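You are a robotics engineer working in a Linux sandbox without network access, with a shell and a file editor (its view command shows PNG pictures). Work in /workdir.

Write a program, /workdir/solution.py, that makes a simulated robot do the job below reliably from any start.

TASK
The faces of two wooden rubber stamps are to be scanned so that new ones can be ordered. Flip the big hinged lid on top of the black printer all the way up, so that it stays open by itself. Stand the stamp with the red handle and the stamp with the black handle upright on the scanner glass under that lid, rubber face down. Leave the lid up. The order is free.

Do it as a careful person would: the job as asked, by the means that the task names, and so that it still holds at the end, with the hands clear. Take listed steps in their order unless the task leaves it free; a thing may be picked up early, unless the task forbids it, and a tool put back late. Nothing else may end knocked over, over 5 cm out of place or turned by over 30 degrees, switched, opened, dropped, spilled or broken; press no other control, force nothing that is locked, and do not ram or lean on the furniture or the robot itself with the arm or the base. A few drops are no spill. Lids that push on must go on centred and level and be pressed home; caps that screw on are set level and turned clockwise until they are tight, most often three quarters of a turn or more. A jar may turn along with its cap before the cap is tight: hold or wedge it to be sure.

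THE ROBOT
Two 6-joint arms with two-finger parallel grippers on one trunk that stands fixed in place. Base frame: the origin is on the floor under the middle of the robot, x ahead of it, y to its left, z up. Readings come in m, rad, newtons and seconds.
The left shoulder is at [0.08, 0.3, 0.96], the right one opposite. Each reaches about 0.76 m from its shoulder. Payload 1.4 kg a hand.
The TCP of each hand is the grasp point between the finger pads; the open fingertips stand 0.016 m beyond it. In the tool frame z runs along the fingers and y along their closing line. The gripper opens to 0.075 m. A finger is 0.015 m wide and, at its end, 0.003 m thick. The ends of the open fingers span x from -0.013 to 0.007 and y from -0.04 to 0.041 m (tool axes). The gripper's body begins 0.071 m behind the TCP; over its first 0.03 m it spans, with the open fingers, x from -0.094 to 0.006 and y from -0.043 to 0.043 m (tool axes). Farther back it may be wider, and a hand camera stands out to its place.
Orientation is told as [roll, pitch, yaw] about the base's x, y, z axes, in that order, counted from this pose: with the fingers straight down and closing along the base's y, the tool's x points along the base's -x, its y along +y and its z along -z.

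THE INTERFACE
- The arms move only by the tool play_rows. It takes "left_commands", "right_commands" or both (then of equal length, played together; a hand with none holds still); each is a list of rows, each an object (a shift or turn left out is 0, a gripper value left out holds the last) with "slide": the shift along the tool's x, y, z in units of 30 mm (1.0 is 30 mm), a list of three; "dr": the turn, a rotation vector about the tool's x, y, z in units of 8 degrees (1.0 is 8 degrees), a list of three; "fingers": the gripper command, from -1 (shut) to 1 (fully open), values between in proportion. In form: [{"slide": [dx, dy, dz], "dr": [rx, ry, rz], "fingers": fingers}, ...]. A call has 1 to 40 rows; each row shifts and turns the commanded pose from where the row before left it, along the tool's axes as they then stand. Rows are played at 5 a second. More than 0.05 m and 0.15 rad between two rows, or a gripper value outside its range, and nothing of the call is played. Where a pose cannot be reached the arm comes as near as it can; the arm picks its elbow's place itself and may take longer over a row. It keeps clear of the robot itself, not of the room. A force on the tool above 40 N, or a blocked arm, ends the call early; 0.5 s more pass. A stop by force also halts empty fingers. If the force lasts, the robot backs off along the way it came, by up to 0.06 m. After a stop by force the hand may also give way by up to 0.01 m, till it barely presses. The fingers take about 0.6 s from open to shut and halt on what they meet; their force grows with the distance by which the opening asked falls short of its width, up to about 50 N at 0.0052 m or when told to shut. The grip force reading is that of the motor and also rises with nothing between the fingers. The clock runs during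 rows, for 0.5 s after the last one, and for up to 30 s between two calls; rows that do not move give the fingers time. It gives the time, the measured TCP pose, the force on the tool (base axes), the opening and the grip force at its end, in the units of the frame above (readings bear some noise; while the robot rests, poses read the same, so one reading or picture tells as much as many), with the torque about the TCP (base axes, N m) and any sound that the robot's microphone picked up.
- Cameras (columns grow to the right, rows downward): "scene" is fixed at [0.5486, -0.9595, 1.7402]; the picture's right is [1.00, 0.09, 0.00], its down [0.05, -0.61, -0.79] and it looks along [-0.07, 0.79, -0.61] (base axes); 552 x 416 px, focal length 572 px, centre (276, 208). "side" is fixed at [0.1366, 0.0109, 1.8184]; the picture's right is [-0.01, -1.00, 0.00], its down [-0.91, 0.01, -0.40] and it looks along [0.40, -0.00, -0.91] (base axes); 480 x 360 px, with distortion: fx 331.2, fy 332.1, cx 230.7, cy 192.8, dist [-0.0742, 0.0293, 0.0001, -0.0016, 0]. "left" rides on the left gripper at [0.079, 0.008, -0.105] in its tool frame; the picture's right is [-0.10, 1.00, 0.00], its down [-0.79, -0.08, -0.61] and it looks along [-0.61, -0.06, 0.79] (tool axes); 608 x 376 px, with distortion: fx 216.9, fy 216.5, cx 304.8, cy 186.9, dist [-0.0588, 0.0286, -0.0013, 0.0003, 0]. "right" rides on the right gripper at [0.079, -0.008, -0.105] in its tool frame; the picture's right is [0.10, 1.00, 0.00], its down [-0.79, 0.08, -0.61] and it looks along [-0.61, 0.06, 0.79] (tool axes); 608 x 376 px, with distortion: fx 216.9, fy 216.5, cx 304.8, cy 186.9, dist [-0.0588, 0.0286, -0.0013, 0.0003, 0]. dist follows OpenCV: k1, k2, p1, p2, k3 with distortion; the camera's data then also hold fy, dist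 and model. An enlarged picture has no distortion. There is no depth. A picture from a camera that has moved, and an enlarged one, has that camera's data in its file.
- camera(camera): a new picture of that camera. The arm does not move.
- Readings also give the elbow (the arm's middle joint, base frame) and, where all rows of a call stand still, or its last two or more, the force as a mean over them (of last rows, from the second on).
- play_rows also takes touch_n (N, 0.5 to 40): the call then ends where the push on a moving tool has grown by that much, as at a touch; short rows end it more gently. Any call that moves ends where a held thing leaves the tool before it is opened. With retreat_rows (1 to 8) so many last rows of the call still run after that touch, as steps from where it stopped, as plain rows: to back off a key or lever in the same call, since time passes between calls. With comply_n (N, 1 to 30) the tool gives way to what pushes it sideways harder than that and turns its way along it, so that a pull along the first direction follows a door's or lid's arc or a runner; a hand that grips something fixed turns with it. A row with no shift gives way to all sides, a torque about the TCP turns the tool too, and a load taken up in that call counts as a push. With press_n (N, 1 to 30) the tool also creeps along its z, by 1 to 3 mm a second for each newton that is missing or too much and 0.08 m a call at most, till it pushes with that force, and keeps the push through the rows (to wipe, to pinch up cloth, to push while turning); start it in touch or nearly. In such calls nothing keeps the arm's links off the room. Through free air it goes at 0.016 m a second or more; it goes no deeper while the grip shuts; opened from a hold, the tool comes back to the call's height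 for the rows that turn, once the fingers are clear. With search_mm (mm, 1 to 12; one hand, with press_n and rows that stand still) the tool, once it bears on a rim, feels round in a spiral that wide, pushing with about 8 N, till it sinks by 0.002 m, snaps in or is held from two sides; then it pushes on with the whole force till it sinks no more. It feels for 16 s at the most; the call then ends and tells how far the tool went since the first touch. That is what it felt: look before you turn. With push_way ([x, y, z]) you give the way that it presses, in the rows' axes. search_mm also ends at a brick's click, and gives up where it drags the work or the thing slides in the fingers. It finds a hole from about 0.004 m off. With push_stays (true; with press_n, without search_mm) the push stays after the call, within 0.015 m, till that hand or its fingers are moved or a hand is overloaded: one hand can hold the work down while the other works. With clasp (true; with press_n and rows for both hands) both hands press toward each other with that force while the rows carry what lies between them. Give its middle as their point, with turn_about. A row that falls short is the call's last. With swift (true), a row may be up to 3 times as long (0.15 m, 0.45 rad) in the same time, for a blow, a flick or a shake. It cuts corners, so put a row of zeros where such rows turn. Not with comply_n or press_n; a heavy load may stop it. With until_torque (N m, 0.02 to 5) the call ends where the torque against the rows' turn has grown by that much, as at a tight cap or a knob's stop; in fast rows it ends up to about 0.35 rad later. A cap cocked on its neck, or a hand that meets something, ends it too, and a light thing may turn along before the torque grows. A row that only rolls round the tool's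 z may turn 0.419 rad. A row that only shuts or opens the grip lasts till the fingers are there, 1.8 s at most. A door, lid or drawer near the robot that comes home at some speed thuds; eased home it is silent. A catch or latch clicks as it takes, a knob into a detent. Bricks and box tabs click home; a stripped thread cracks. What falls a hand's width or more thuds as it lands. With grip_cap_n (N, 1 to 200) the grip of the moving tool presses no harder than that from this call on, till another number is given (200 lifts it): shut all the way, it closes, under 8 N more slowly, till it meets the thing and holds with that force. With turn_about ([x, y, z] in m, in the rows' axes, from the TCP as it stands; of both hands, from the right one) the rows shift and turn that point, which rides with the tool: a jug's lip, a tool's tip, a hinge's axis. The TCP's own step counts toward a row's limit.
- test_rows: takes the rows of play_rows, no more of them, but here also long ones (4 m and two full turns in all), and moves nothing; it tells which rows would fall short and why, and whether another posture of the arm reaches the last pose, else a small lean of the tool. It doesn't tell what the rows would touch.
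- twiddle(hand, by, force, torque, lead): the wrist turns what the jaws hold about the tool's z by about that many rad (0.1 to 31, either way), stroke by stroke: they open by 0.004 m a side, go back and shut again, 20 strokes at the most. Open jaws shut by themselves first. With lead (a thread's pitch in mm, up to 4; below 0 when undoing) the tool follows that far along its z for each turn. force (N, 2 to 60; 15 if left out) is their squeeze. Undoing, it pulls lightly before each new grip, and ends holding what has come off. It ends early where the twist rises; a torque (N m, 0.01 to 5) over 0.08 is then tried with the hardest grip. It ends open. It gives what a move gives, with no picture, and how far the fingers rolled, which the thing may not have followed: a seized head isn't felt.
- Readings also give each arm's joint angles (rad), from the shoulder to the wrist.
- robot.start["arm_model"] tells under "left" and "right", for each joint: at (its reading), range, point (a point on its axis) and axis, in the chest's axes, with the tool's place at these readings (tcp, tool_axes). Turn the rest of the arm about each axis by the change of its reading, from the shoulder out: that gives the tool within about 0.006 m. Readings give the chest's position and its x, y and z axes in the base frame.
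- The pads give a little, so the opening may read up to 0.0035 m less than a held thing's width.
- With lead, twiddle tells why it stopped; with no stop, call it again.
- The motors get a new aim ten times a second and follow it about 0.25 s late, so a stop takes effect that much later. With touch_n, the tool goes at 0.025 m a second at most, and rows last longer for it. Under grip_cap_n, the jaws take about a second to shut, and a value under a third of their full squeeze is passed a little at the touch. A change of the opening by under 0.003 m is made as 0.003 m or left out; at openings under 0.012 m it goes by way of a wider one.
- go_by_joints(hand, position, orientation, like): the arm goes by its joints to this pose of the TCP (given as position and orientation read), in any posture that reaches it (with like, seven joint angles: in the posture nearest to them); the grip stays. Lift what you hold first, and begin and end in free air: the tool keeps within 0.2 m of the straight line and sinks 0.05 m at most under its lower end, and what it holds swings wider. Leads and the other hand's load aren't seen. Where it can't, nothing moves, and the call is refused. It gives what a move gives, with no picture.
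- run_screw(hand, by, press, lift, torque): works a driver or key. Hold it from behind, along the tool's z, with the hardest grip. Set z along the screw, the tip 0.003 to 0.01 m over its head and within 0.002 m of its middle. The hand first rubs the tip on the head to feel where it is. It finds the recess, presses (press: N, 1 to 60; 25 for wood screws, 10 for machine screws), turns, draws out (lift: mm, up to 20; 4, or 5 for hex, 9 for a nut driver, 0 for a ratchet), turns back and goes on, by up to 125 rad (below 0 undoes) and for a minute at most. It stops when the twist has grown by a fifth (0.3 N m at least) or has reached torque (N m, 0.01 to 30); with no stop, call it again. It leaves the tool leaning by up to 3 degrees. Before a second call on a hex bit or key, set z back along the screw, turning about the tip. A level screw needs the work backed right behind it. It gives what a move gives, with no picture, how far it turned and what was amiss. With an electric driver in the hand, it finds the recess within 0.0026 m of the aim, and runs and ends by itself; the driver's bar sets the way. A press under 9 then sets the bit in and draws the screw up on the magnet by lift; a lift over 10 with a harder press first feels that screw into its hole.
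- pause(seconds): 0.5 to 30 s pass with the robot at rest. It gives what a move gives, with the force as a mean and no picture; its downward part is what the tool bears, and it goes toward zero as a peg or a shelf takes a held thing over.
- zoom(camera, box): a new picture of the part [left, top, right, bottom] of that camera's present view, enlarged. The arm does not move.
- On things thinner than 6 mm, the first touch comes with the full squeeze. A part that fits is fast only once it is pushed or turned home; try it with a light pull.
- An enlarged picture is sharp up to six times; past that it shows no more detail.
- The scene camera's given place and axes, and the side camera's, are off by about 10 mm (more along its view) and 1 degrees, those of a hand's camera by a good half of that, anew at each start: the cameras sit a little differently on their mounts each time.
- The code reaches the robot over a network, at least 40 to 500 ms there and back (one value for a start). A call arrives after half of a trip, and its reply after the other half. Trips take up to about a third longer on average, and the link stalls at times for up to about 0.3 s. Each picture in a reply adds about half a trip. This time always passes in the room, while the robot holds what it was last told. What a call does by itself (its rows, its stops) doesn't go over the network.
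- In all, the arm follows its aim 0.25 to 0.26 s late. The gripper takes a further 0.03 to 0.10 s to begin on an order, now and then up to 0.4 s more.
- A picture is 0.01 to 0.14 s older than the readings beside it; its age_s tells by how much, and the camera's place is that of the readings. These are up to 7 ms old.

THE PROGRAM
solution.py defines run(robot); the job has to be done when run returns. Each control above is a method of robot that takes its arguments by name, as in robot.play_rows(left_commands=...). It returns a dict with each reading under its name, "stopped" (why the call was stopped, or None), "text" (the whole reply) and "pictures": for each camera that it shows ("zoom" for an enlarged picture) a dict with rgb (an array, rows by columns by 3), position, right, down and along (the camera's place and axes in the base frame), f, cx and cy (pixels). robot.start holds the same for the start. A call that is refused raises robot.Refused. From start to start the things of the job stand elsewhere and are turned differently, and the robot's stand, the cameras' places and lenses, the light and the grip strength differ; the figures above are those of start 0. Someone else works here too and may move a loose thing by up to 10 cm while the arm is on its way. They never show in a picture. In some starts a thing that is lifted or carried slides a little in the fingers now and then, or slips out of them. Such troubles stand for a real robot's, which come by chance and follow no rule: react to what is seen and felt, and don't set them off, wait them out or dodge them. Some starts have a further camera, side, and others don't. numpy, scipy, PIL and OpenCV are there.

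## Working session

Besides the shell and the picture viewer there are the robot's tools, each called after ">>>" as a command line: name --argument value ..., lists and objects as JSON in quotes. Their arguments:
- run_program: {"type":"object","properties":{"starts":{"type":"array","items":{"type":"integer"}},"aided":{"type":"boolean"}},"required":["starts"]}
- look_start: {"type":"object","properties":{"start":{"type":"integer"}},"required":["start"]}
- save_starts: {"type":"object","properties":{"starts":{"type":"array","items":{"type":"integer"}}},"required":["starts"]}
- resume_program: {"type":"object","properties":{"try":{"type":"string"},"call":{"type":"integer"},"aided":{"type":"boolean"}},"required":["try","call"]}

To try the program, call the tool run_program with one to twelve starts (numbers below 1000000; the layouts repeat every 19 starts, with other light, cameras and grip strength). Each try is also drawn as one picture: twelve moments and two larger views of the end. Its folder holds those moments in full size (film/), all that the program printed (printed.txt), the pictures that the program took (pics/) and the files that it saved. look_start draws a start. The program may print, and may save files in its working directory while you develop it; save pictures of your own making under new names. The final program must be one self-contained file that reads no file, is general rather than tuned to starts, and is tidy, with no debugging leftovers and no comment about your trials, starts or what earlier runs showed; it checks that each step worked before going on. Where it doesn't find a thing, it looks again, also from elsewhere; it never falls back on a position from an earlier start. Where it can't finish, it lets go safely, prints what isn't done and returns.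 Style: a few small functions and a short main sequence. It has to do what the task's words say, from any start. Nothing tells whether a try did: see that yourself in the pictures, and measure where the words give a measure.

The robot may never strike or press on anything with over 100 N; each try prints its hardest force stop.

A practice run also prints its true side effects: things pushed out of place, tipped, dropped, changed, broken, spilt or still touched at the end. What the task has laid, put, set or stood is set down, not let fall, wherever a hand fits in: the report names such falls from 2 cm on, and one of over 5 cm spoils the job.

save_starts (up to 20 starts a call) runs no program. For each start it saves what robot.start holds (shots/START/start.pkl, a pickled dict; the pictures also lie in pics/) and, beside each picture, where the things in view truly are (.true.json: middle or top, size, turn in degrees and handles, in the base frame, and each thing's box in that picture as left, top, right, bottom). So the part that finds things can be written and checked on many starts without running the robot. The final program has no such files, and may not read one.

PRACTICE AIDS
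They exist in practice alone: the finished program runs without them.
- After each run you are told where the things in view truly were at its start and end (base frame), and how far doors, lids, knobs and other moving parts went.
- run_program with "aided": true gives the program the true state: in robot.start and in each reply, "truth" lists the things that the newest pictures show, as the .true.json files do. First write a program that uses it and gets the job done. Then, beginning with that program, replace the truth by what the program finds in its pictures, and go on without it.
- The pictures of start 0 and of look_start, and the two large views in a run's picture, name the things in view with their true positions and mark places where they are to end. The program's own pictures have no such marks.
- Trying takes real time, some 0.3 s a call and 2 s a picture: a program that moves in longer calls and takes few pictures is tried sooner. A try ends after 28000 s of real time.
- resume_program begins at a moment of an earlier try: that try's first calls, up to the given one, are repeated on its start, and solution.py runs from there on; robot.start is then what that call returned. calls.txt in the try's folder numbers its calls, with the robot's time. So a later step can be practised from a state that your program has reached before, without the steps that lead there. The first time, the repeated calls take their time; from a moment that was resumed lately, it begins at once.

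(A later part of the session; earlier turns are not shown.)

```bash
cd /workdir; ls; ls dev; ls runs | tail -20; cat dev/base.py; cat dev/lid2.py; cat dev/collect.py
```

```text
dev
pics
runs
shots
solution.py
start0
tab.py
base.py
cap.py
cap2.py
collect.py
fitk.py
hook.py
kin.py
lid1.py
lid2.py
mont.py
pr.sh
reach.py
tau.py
012_start0
012_start12
012_start17
012_start8
013_start0
014_start0
015_start0
015_start8
016_start12
016_start17
016_start33
016_start5
017_start33
018_start17
018_start33
019_start12
019_start16
019_start2
019_start22
019_start36
import numpy as np, cv2, pickle, os
from scipy.spatial.transform import Rotation as Rot
np.set_printoptions(precision=4, suppress=True, linewidth=200)
DOWN = np.diag([-1.0, 1.0, -1.0])
def pose(r, h):
    return np.array(r[h + "_position"], float), Rot.from_euler("xyz", r[h + "_orientation"]).as_matrix() @ DOWN
def aim(yaw, tilt, roll=0):
    return Rot.from_euler("z", yaw, degrees=True).as_matrix() @ Rot.from_euler("y", -tilt, degrees=True).as_matrix() @ DOWN @ Rot.from_euler("z", roll, degrees=True).as_matrix()
def rows_to(p, R, q, S, step=0.03, turn=0.12, fingers=None):
    rv = Rot.from_matrix(R.T @ S).as_rotvec()
    n = max(1, int(np.ceil(max(np.linalg.norm(q - p) / step, np.linalg.norm(rv) / turn))))
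    rows = []
    for k in range(n):
        Rk = R @ Rot.from_rotvec(rv * k / n).as_matrix()
        row = {"slide": list(map(float, Rk.T @ (q - p) / n / 0.03)), "dr": list(map(float, np.degrees(rv) / n / 8))}
        if fingers is not None: row["fingers"] = fingers
        rows.append(row)
    return rows
def thing(r, name):
    T = r["truth"]
    if isinstance(T, dict): T = T.get("things", T)
    for t in T:
        if t["name"] == name: return t
LOG = []
class Arm:
    def __init__(s, robot, h):
        s.robot, s.h, s.r, s.tip = robot, h, robot.start, np.zeros(3)
        s.p, s.R = pose(s.r, h)
    def log(s, tag=""):
        r, h = s.r, s.h
        pm, Rm = pose(r, h)
        lid = [t["now"] for t in r.get("truth", []) if t["name"] == "scanner lid"]
        print(f"{tag:8s} t{r['t']:.1f} p", pm + Rm @ s.tip, "e", np.round(1000 * (pm - s.p), 1), np.round(np.degrees(Rot.from_matrix(Rm @ s.R.T).as_rotvec()), 1), "F", r[h + "_ft_force"], "w", r[h + "_gripper_width"], (r["stopped"] or "")[:70], lid, file=open("log.txt", "a"))
    def play(s, rows, tag="", **k):
        s.r = s.robot.play_rows(**{s.h + "_commands": rows}, **k)
        s.log(tag)
        if s.r["stopped"]: s.sync()
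        LOG.append((tag, s.h, s.p.copy(), s.R.copy(), {k: v for k, v in s.r.items() if k not in ("pictures", "text")}))
        pickle.dump(LOG, open("log.pkl", "wb"))
        return s.r
    def go(s, q, S=None, step=0.03, fingers=None, tag="go", turn=0.12, **k):
        S = s.R if S is None else S
        q = np.array(q, float)
        rows = rows_to(s.p, s.R, q, S, step=step, turn=turn, fingers=fingers)
        s.p, s.R = q, S
        return s.play(rows, tag, **k)
    def sync(s):
        s.p, s.R = pose(s.r, s.h)
J6 = [0, 1, 3, 4, 5, 6]
KP = np.array([80, 80, 80, 10, 10, 10.0])
class Kin:
    def __init__(s, start, h):
        m = start['arm_model'][h]; c = np.array(start['chest position'])
        s.at = np.array(m['at'])[J6]; s.rng = np.array(m['range'])[J6]; s.pt = np.array(m['point'])[J6] + c; s.ax = np.array(m['axis'])[J6]
        s.ax /= np.linalg.norm(s.ax, axis=1)[:, None]
        s.tcp = np.array(m['tcp']) + c; s.R = Rot.from_matrix(np.array(m['tool_axes']).T).as_matrix()
    def fk(s, q, full=False):
        R = np.eye(3); t = np.zeros(3); pts = []; axs = []
        for i in range(6):
            pts.append(R @ s.pt[i] + t); axs.append(R @ s.ax[i])
            Ri = cv2.Rodrigues(s.ax[i] * (q[i] - s.at[i]))[0]
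            t = t + R @ (s.pt[i] - Ri @ s.pt[i]); R = R @ Ri
        p = R @ s.tcp + t
        if full: return p, R @ s.R, np.array(pts), np.array(axs)
        return p, R @ s.R
    def ik(s, p, R, q=None, margin=0.0):
        q = s.at.copy() if q is None else q.copy()
        for it in range(100):
            pp, RR, pts, axs = s.fk(q, True)
            e = np.r_[p - pp, 0.2 * cv2.Rodrigues(R @ RR.T)[0].ravel()]
            if np.linalg.norm(e) < 1e-4: break
            Jm = np.vstack([np.cross(axs, pp - pts).T, 0.2 * axs.T])
            dq = Jm.T @ np.linalg.solve(Jm @ Jm.T + 1e-4 * np.eye(6), e)
            dq *= min(1, 0.4 / np.abs(dq).max())
            q = np.clip(q + dq, s.rng[:, 0] + margin, s.rng[:, 1] - margin)
        return q, np.linalg.norm(e)
    def loaded(s, p, R, tip, F):
        q, e = s.ik(p, R)
        pp, RR, pts, axs = s.fk(q, True)
        q2 = q + np.cross(axs, pp + RR @ tip - pts) @ np.array(F, float) / KP
        if e > 1e-3 or (q2 < s.rng[:, 0]).any() or (q2 > s.rng[:, 1]).any(): print("LIMIT", round(e, 4), file=open("log.txt", "a"))
        return s.fk(np.clip(q2, s.rng[:, 0] + 0.005, s.rng[:, 1] - 0.005))
def run(robot):
    r = robot.start
    h = np.array(thing(r, "scanner lid")["handles"][0])
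    A = Arm(robot, "right"); K = Kin(r, "right")
    TILT = 65
    S = aim(0, TILT, -90)
    w = 0.06
    A.tip = tip = np.array([-0.003, w / 2, 0.016])
    y = h[1] + np.interp(h[0], [0.49, 0.59], [-0.03, -0.12])
    def at(): p, R = pose(A.r, "right"); return p + R @ tip
    def lid(): return thing(A.r, "scanner lid")["now"]
    def slid(): return round(1000 * (thing(A.r, "scanner lid")["pivot"][0] - h[0] - 0.248))
    def to(t, F=(0, 0, 0), S=S, **k): A.go(*K.loaded(np.array(t) - S @ tip, S, tip, F), **k)
    A.go([0.42, -0.2, 0.96], aim(0, 50, -45), fingers=2 * w / 0.075 - 1)
    to([h[0] + 0.03, y, 0.90])
    to([h[0] + 0.03, y, 0.83], step=0.006, tag="top")
    top = at()[2]
    to([h[0] + 0.03, y, top + 0.025], step=0.015)
    to([h[0] - 0.03, y, top + 0.02], step=0.015)
    to([h[0] - 0.025, y, top - 0.014], step=0.015)
    for k in range(10):
        t = np.array([h[0] - 0.008 + 0.004 * k, y, top - 0.014])
        to(t, step=0.003, tag="in")
        if t[0] - at()[0] > 0.0045: break
    face, zf = at()[0], at()[2]
    to([face + 0.003, y, top - 0.045], step=0.004, tag="ledge")
    ledge = at()
    t = at(); t[1] = y
    to(t, (8, 0, -1), step=0.004, tag="seat")
    seat = at()
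    print(f"top {top:.4f} face {1000*(face-h[0]):.1f} at {1000*(zf-top):.1f} ledge", np.round(1000 * (ledge - [face, y, top]), 1), "seat", np.round(1000 * (seat - [face, y, top]), 1))
    for up in np.arange(3, 28, 1.5):
        t = at(); t[1] = y
        to(t, (max(8, 0.7 * up), 0, up), step=0.008, tag=f"F{up}")
        if at()[2] > seat[2] + 0.015 or A.r["stopped"]: break
    piv = np.array([face + 0.255, 0, top])
    def polar():
        d = at() - piv
        return np.degrees(np.arctan2(d[2], -d[0]) + np.arcsin(0.018 / np.hypot(d[0], d[2]))), np.hypot(d[0], d[2])
    print("moved at", up, "rise", round(1000 * (at()[2] - seat[2])), "sag", round(1000 * (A.p - pose(A.r, "right")[0])[2]), "lid", lid(), "polar", np.round(polar(), 3), "slid", slid(), (A.r["stopped"] or "")[:60])
    if lid() < 1: return
    def arc(a, rho=None):
        rho = np.interp(a, [50, 80], [0.21, 0.18])
        a = np.radians(a)
        return np.array([piv[0] - rho * np.cos(a) - 0.018 * np.sin(a), y, piv[2] + rho * np.sin(a) - 0.018 * np.cos(a)])
    yaw = 12 + np.degrees(np.arctan2(y + 0.3, 0.77))
    def tool(a): return aim(np.interp(a, [20, 75], [0, yaw]), np.interp(a, [20, 75], [TILT, 100]), -90)
    a = polar()[0]
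    to(arc(a), (3, 0, 2), step=0.012, tag="tuck")
    print("after tuck", np.round(polar(), 3), lid())
    F = 5
    for k in range(25):
        a0 = polar()[0]
        if a0 > 74: break
        a = min(a0 + 12, 78)
        to(arc(a), F * np.array([np.sin(np.radians(a)), 0, np.cos(np.radians(a))]), S=tool(a), step=0.012, tag=f"a{a:.0f}F{F:.0f}")
        F = np.clip(F + 0.3 * (a - polar()[0]), 0, 25)
    print("arc", k, "F", round(F, 1), "angle", round(polar()[0], 1), lid(), "slid", slid())
    t = arc(a); lag0 = t[0] - at()[0]
    for k in range(20):
        t[0] += 0.004
        to(t, (F, 0, 0), S=tool(a), step=0.003, tag="end")
        if t[0] - at()[0] > lag0 + 0.008 or A.r["stopped"]: break
    print("end", k, round(polar()[0], 1), lid(), A.r["right_ft_force"], "slid", slid(), (A.r["stopped"] or "")[:60])
    A.go(A.p - [0.06, 0, 0], step=0.012)
    A.go([0.45, -0.25, 1.0], aim(0, 60, 0))
    robot.camera(camera="right")
    robot.camera(camera="left")
    robot.camera(camera="scene")
DATA = []
def project(pic, P):
    M = np.array([pic["right"], pic["down"], pic["along"]]); c = M @ (np.array(P) - np.array(pic["position"]))
    return np.array([pic["cx"] + pic["f"] * c[0] / c[2], pic["cy"] + pic["f"] * c[1] / c[2]]), c[2]
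def run(robot):
    r = robot.start
    T = {t["name"]: t for t in r["truth"]}
    lid = np.array(T["scanner lid"]["centre"])
    A = Arm(robot, "left"); K = Kin(r, "left")
    def to(t, S, **k): A.go(*K.loaded(np.array(t), S, np.zeros(3), (0, 0, 0)), **k)
    def shot(tag, P=None, size=0.07):
        rep = robot.camera(camera="left"); pic = rep["pictures"]["left"]
        item = {"tag": tag, "pic": pic, "P": P, "truth": T, "pose": pose(A.r, "left")}
        if P is not None:
            u, d = project(pic, P); hw = pic["f"] * size / d
            box = [int(max(0, u[0] - hw)), int(max(0, u[1] - hw * 0.62)), int(min(608, u[0] + hw)), int(min(376, u[1] + hw * 0.62))]
            try: item["zoom"] = robot.zoom(camera="left", box=box)["pictures"]["zoom"]
            except robot.Refused as e: print(tag, box, e)
        DATA.append(item)
    to([0.33, 0.25, 0.98], aim(-10, 20), fingers=-1); shot("over")
    lab = lid + [-0.10, 0.13, 0.009]
    yaw = np.degrees(np.arctan2(lab[1] - 0.3, lab[0] - 0.06)); u = np.array([np.cos(np.radians(yaw)), np.sin(np.radians(yaw)), 0])
    to(lab - 0.016 * u + [0, 0, 0.10], aim(yaw, 35), fingers=1); shot("label", lab)
    for name in ("paid stamp", "true copy stamp"):
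        s = np.array(T[name]["centre"]); s[2] = 0.775
        yaw = np.degrees(np.arctan2(s[1] - 0.3, s[0] - 0.06)); u = np.array([np.cos(np.radians(yaw)), np.sin(np.radians(yaw)), 0])
        S = aim(yaw, 58)
        to(s - 0.06 * u + [0, 0, 0.17], S)
        to(s - 0.06 * u + [0, 0, 0.06], S, step=0.02); shot("hover " + name, s - [0, 0, 0.044])
        to(s - 0.0 * u + [0, 0, 0.045], S, step=0.02); shot("near " + name, s - [0, 0, 0.044])
        to(s - 0.0 * u + [0, 0, 0.17], S)
    pickle.dump(DATA, open("data.pkl", "wb"))
```

```bash
cd /workdir; ls runs/019_start2 runs/019_start2/pics; cat dev/mont.py; python -c "
import pickle
D=pickle.load(open('runs/019_start2/data.pkl','rb'))
for d in D:
    print(d['tag'], {k:(v if k!='rgb' else v.shape) for k,v in d['pic'].items()})
    if 'zoom' in d: print('   zoom', {k:(v if k!='rgb' else v.shape) for k,v in d['zoom'].items()})
    break
d=D[1]; print({k:(v if k!='rgb' else v.shape) for k,v in d['zoom'].items()})
for k,v in d['truth'].items(): print(k, v)
"
```

```text
runs/019_start2:
calls.txt
data.pkl
film
film.png
log.pkl
log.txt
pics
printed.txt
solution.py

runs/019_start2/pics:
000_left.json
000_left.png
000_right.json
000_right.png
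000_scene.json
000_scene.png
000_side.json
000_side.png
002_left.json
002_left.png
005_left.json
005_left.png
006_zoom.json
006_zoom.png
009_left.json
009_left.png
010_zoom.json
010_zoom.png
013_left.json
013_left.png
014_zoom.json
014_zoom.png
019_left.json
019_left.png
020_zoom.json
020_zoom.png
022_left.json
022_left.png
023_zoom.json
023_zoom.png
import sys, os
from PIL import Image, ImageDraw
# usage: mont.py out cols width files...   env G gamma, FLIP=1 turns by 180
out,cols,w=sys.argv[1],int(sys.argv[2]),int(sys.argv[3]); fs=sys.argv[4:]
g=float(os.environ.get('G',1))
ims=[Image.open(f).convert('RGB') for f in fs]
ims=[im.resize((w,int(im.height*w/im.width)),Image.LANCZOS).point(lambda v:int(255*(v/255)**g)) for im in ims]
if os.environ.get('FLIP'): ims=[im.rotate(int(os.environ['FLIP']),expand=True) for im in ims]
w=max(im.width for im in ims)
H=max(im.height for im in ims); rows=(len(ims)+cols-1)//cols
M=Image.new('RGB',(w*cols,H*rows))
for k,im in enumerate(ims):
    p=fs[k].split('/')
    ImageDraw.Draw(im).text((3,3),(p[-3] if len(p)>2 else '')+'/'+p[-1],fill=(0,255,0))
    M.paste(im,((k%cols)*w,(k//cols)*H))
M.save(out)
over {'position': array([0.2257, 0.2772, 1.052 ]), 'right': array([0.2604, 0.9651, 0.0297]), 'down': array([ 0.5081, -0.1631,  0.8458]), 'along': array([ 0.821 , -0.2051, -0.5327]), 'f': 216.9, 'cx': 304.8, 'cy': 186.9, 'fy': 216.5, 'dist': array([-0.0588,  0.0286, -0.0013,  0.0003,  0.    ]), 'model': 'radial', 'age_s': 0.045, 'rgb': (376, 608, 3)}
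{'position': array([0.4798, 0.0926, 0.9992]), 'right': array([0.5211, 0.8516, 0.0578]), 'down': array([ 0.2001, -0.1877,  0.9617]), 'along': array([ 0.8297, -0.4896, -0.2683]), 'f': 780.9, 'cx': 340.5, 'cy': 561.5, 'age_s': 0.05, 'rgb': (378, 608, 3)}
scanner lid {'name': 'scanner lid', 'centre': [0.714, -0.12, 0.855], 'handles': [[0.591, -0.122, 0.855]], 'moves': 'turns', 'axis': [0.0, 1.0, 0.0], 'pivot': [0.839, -0.152, 0.862], 'now': -0.0, 'shut_open': [0.0, 88.0]}
paid stamp {'name': 'paid stamp', 'centre': [0.41, 0.15, 0.754], 'size': [0.052, 0.026, 0.068], 'yaw': 158.0, 'tilt': 0, 'foot_top_z': [0.72, 0.788]}
scanner glass {'name': 'scanner glass', 'top': [0.713, -0.12, 0.842], 'size': [0.26, 0.21], 'yaw': -90.0}
true copy stamp {'name': 'true copy stamp', 'centre': [0.592, 0.072, 0.754], 'size': [0.052, 0.026, 0.068], 'yaw': -146.0, 'tilt': 0, 'foot_top_z': [0.72, 0.788]}
printer power key {'name': 'printer power key', 'centre': [0.611, -0.304, 0.864], 'handles': [[0.611, -0.304, 0.865]], 'moves': 'slides', 'axis': [0.0, 0.0, -1.0], 'now': -0.0, 'shut_open': [0.0, 0.002]}
paper slip {'name': 'paper slip', 'centre': [0.474, -0.145, 0.72], 'corners': [[0.484, -0.094, 0.72], [0.425, -0.159, 0.72], [0.465, -0.195, 0.72], [0.524, -0.13, 0.72]], 'top_z': 0.721, 'own_corners': [[0.465, -0.195, 0.72], [0.524, -0.13, 0.72], [0.484, -0.094, 0.72], [0.425, -0.159, 0.72]], 'lies_open': 1.0}
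printer copy key {'name': 'printer copy key', 'centre': [0.637, -0.304, 0.864], 'handles': [[0.637, -0.304, 0.865]], 'moves': 'slides', 'axis': [0.0, 0.0, -1.0], 'now': -0.0, 'shut_open': [0.0, 0.002]}
printer output flap {'name': 'printer output flap', 'centre': [0.585, -0.152, 0.787], 'handles': [[0.579, -0.152, 0.8]], 'moves': 'turns', 'axis': [0.0, -1.0, 0.0], 'pivot': [0.586, -0.152, 0.766], 'now': 0.0, 'shut_open': [0.0, 88.0]}
printer test page key {'name': 'printer test page key', 'centre': [0.663, -0.304, 0.864], 'handles': [[0.663, -0.304, 0.865]], 'moves': 'slides', 'axis': [0.0, 0.0, -1.0], 'now': -0.0, 'shut_open': [0.0, 0.002]}
handwritten note {'name': 'handwritten note', 'centre': [0.595, -0.454, 0.75], 'corners': [[0.514, -0.388, 0.75], [0.502, -0.502, 0.75], [0.676, -0.521, 0.75], [0.688, -0.406, 0.75]], 'top_z': 0.751, 'own_corners': [[0.502, -0.502, 0.75], [0.676, -0.521, 0.75], [0.688, -0.406, 0.75], [0.514, -0.388, 0.75]], 'lies_open': 1.0}
printer head cleaning key {'name': 'printer head cleaning key', 'centre': [0.689, -0.304, 0.864], 'handles': [[0.689, -0.304, 0.865]], 'moves': 'slides', 'axis': [0.0, 0.0, -1.0], 'now': -0.0, 'shut_open': [0.0, 0.002]}
paper cassette {'name': 'paper cassette', 'centre': [0.659, -0.152, 0.734], 'handles': [[0.576, -0.152, 0.75]], 'moves': 'slides', 'axis': [-1.0, 0.0, 0.0], 'now': 0.0, 'shut_open': [0.0, 0.165]}
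wad of copy paper {'name': 'wad of copy paper', 'centre': [0.673, -0.152, 0.733], 'size': [0.21, 0.148, 0.005], 'yaw': -90.0, 'tilt': 0, 'foot_top_z': [0.731, 0.736]}
usb lead {'name': 'usb lead', 'centre': [0.594, -0.593, 0.768], 'corners': [[0.618, -0.497, 0.752], [0.618, -0.497, 0.752], [0.594, -0.651, 0.771], [0.642, -0.658, 0.771]], 'top_z': 0.772}
power strip switch {'name': 'power strip switch', 'centre': [0.717, -0.481, 0.783], 'handles': [[0.717, -0.482, 0.786]], 'moves': 'turns', 'axis': [0.98, 0.21, 0.0], 'pivot': [0.717, -0.481, 0.781], 'now': 12.0, 'shut_open': [-12.0, 12.0]}
printer {'name': 'printer', 'centre': [0.731, -0.152, 0.794], 'size': [0.364, 0.288, 0.148], 'yaw': -90.0, 'tilt': 0, 'foot_top_z': [0.72, 0.868]}
```

```bash
cd /workdir; d=runs/019_start2/pics; FLIP=180 python dev/mont.py /tmp/m.png 3 608 $d/000_left.png $d/002_left.png $d/005_left.png $d/006_zoom.png $d/009_left.png $d/010_zoom.png $d/013_left.png $d/014_zoom.png $d/019_left.png $d/020_zoom.png $d/022_left.png $d/023_zoom.png
```

```text
(no output)
```

View /tmp/m.png

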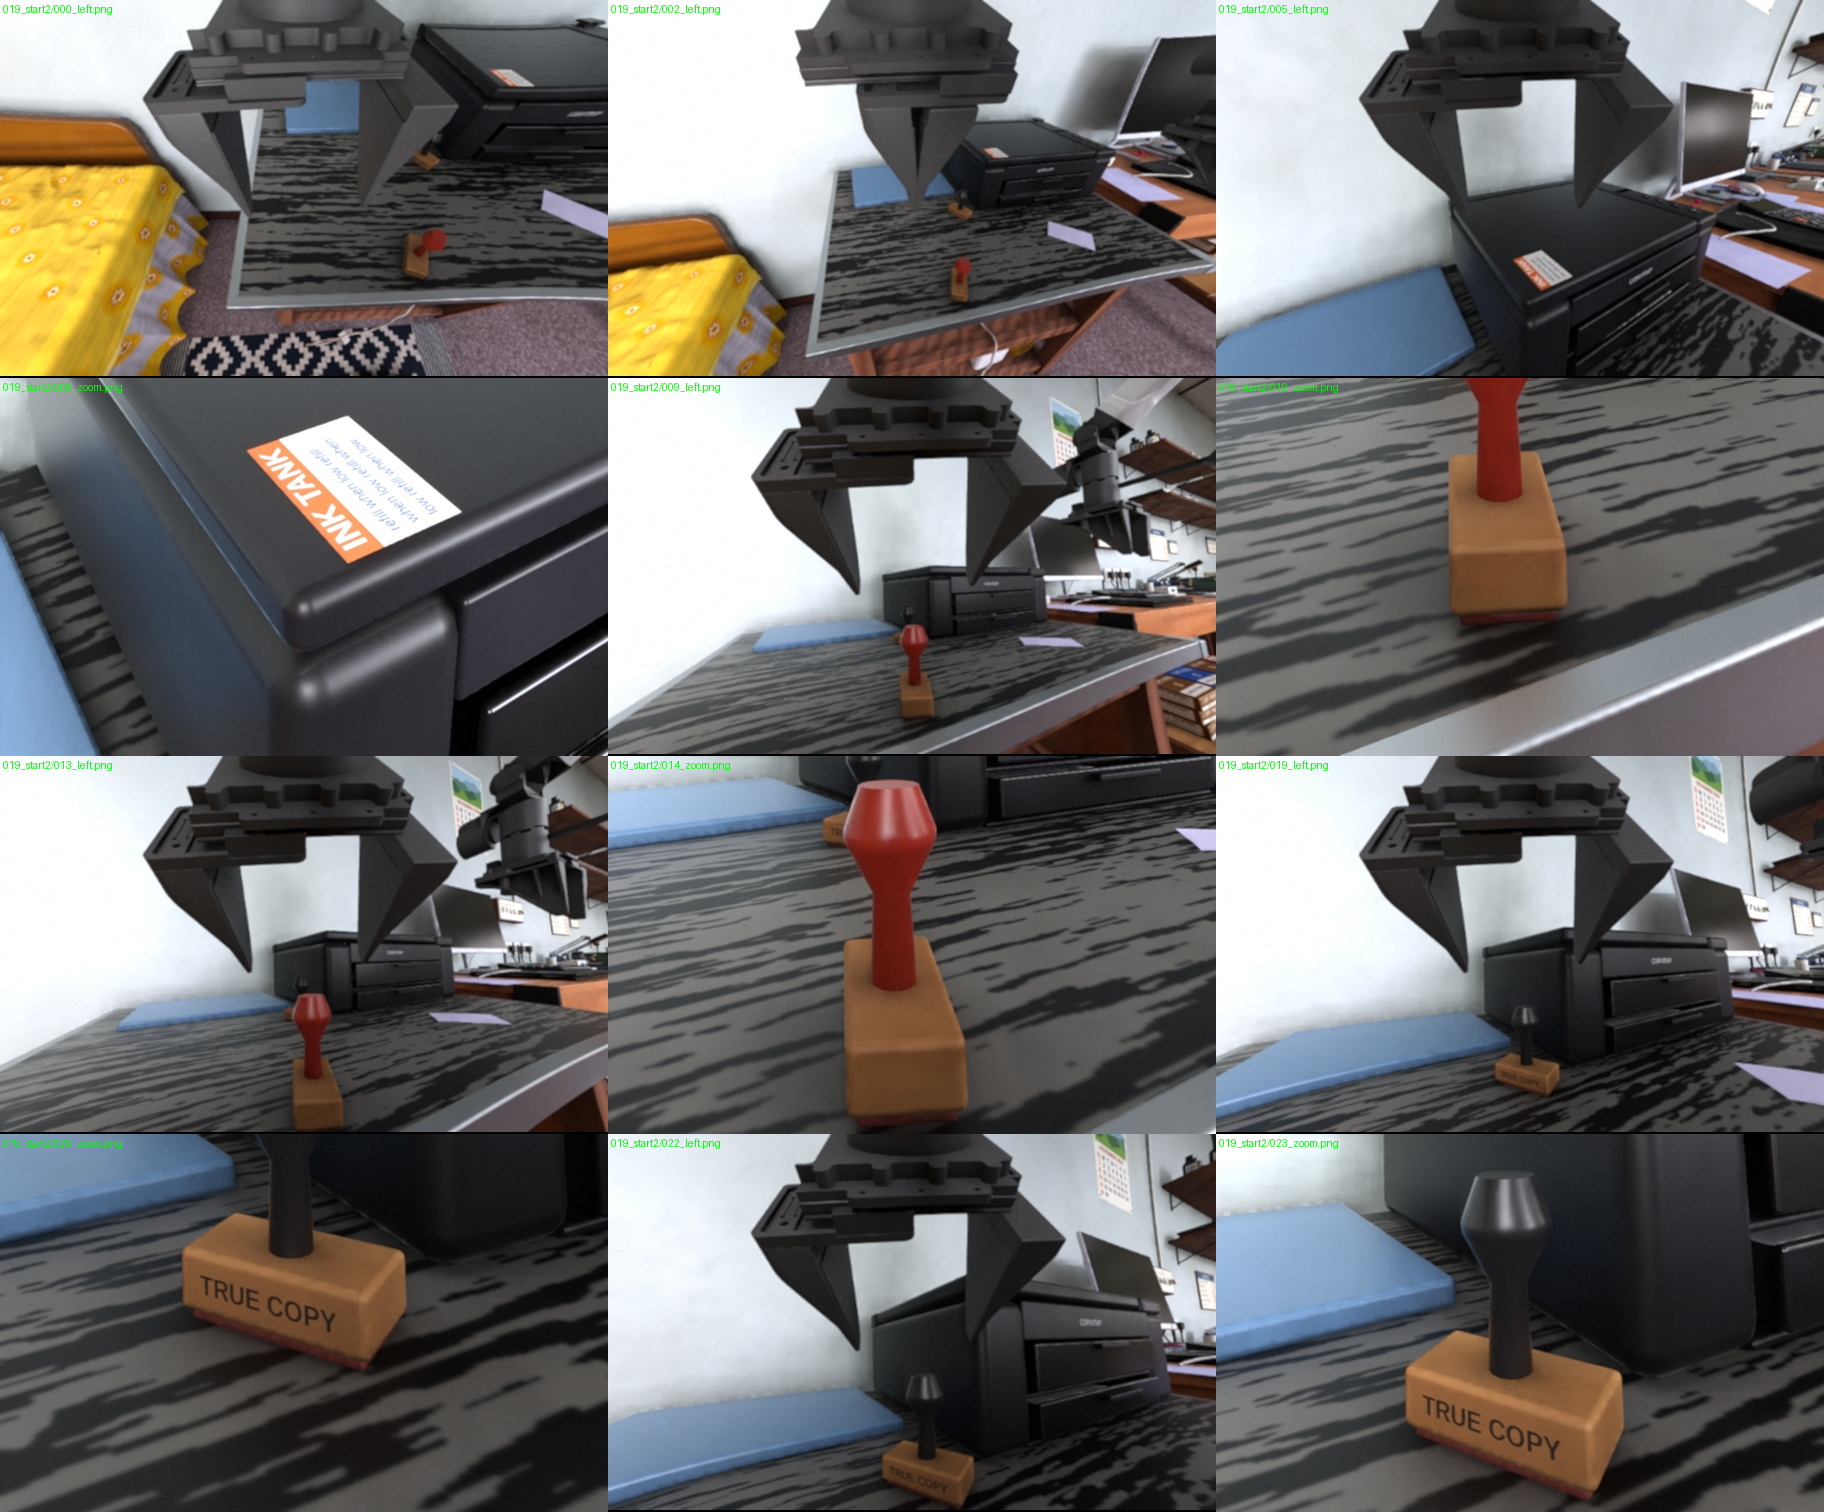

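```bash
cd /workdir; fs=""; for s in 12 16 22 36; do d=runs/019_start$s/pics; fs="$fs $d/002_left.png $d/006_zoom.png $d/010_zoom.png $d/020_zoom.png"; done; FLIP=180 python dev/mont.py /tmp/m.png 4 456 $fs
```

```text
Traceback (most recent call last):
  File "/workdir/dev/mont.py", line 6, in <module>
    ims=[Image.open(f).convert('RGB') for f in fs]
         ~~~~~~~~~~^^^
FileNotFoundError: [Errno 2] No such file or directory: 'runs/019_start12/pics/010_zoom.png'
```

View /tmp/m.png

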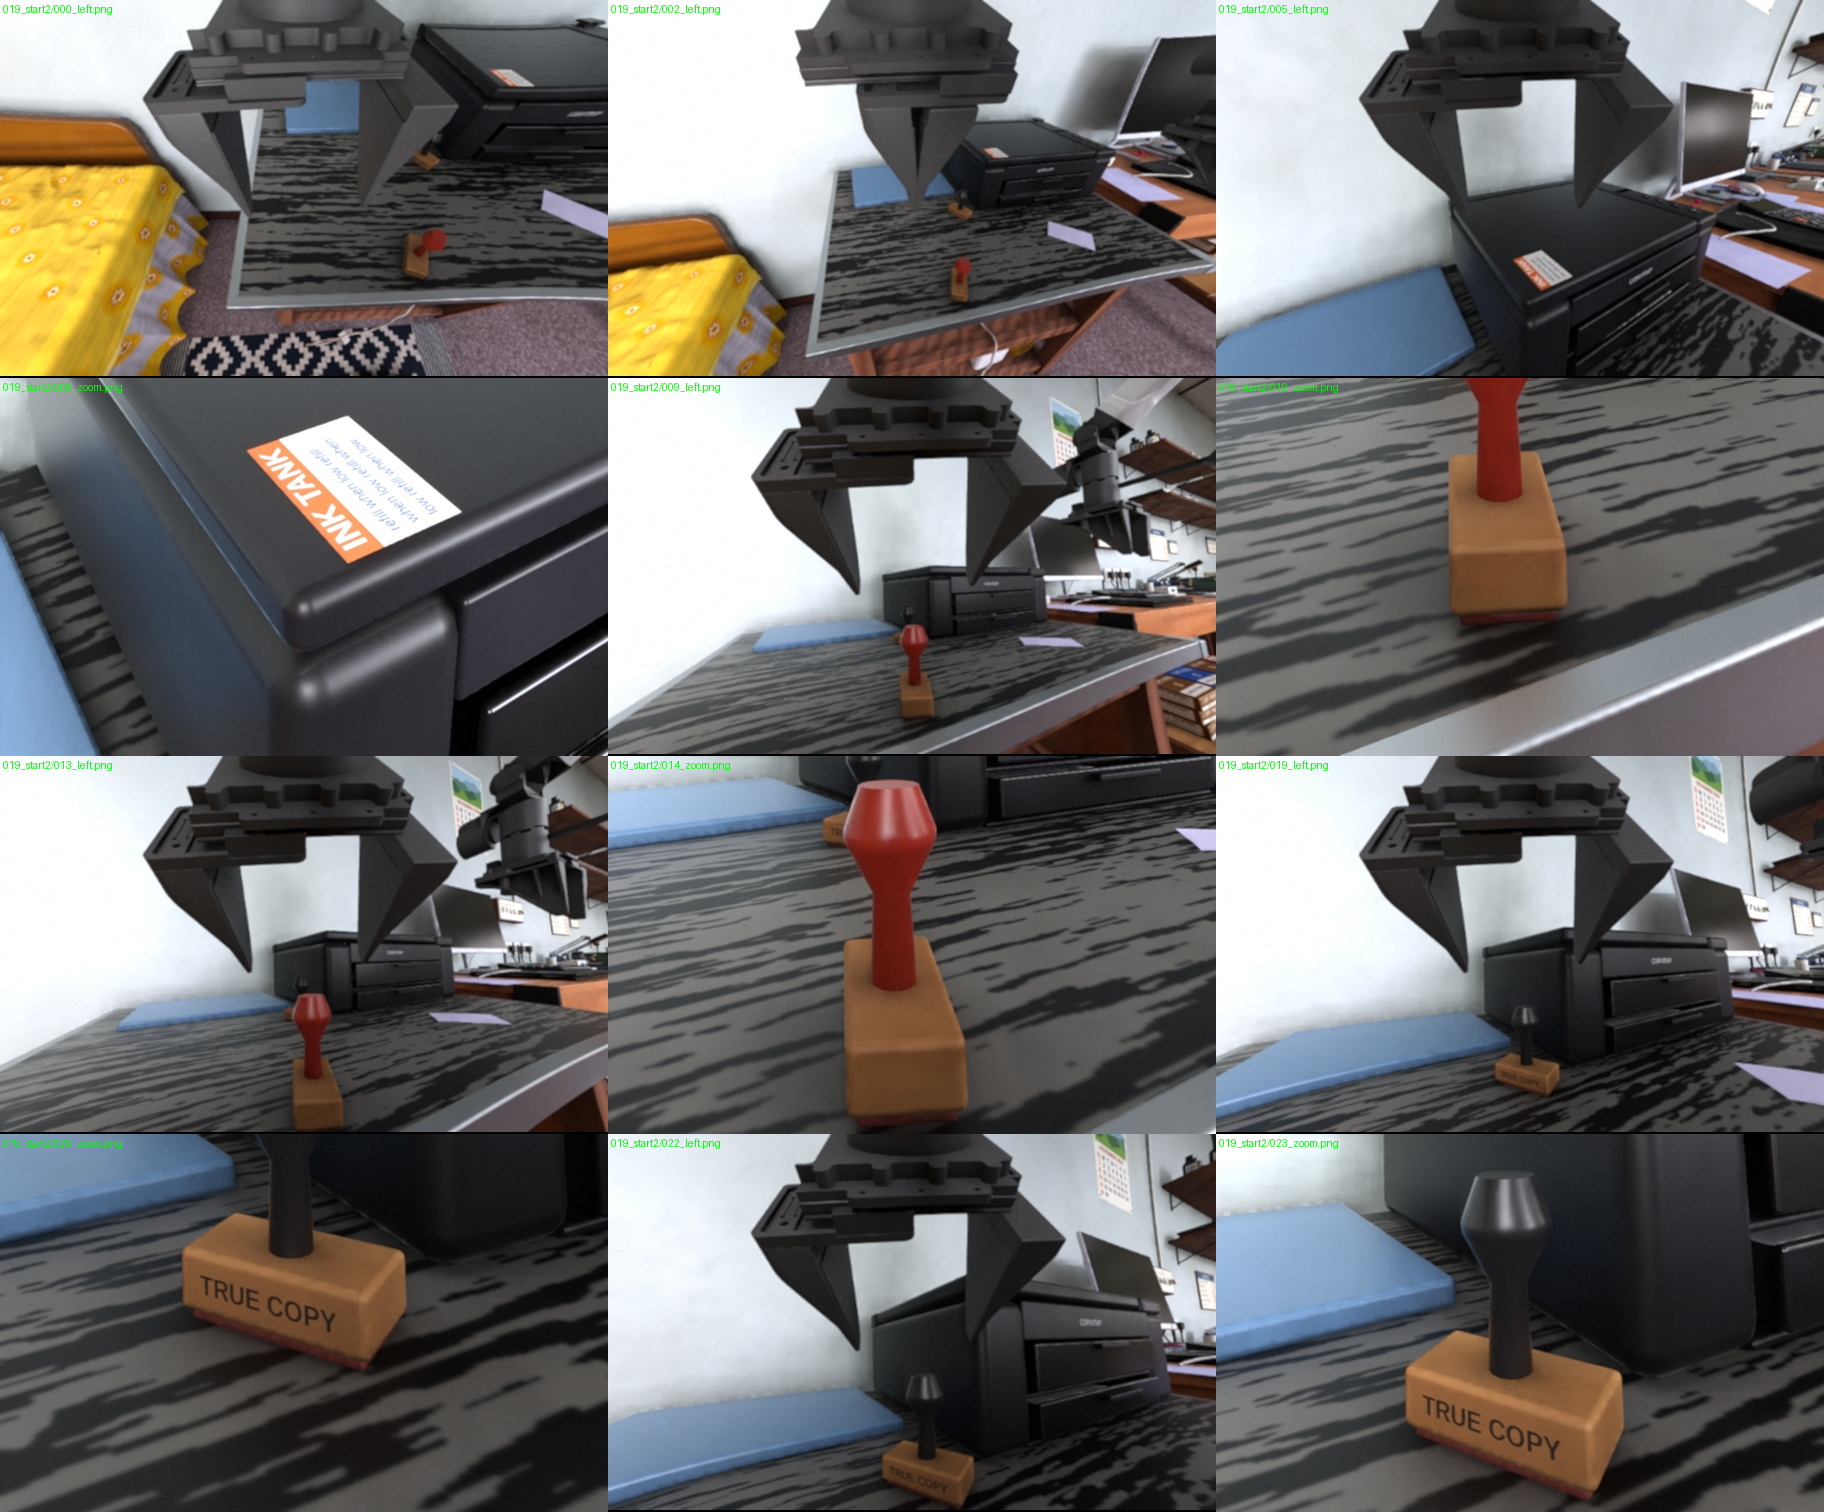

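```bash
cd /workdir; cat > dev/show19.py <<'E'
import pickle, numpy as np, cv2
rows=[]
for s in (12,16,22,36):
    D=pickle.load(open(f'runs/019_start{s}/data.pkl','rb'))
    ims=[D[0]['pic']['rgb']]+[D[i].get('zoom',D[i]['pic'])['rgb'] for i in (1,2,4)]
    rows.append(np.hstack([cv2.resize(im[::-1,::-1],(400,248),interpolation=cv2.INTER_AREA) for im in ims]))
cv2.imwrite('/tmp/m2.png',np.vstack(rows)[...,::-1])
E
python dev/show19.py
```

```text
(no output)
```

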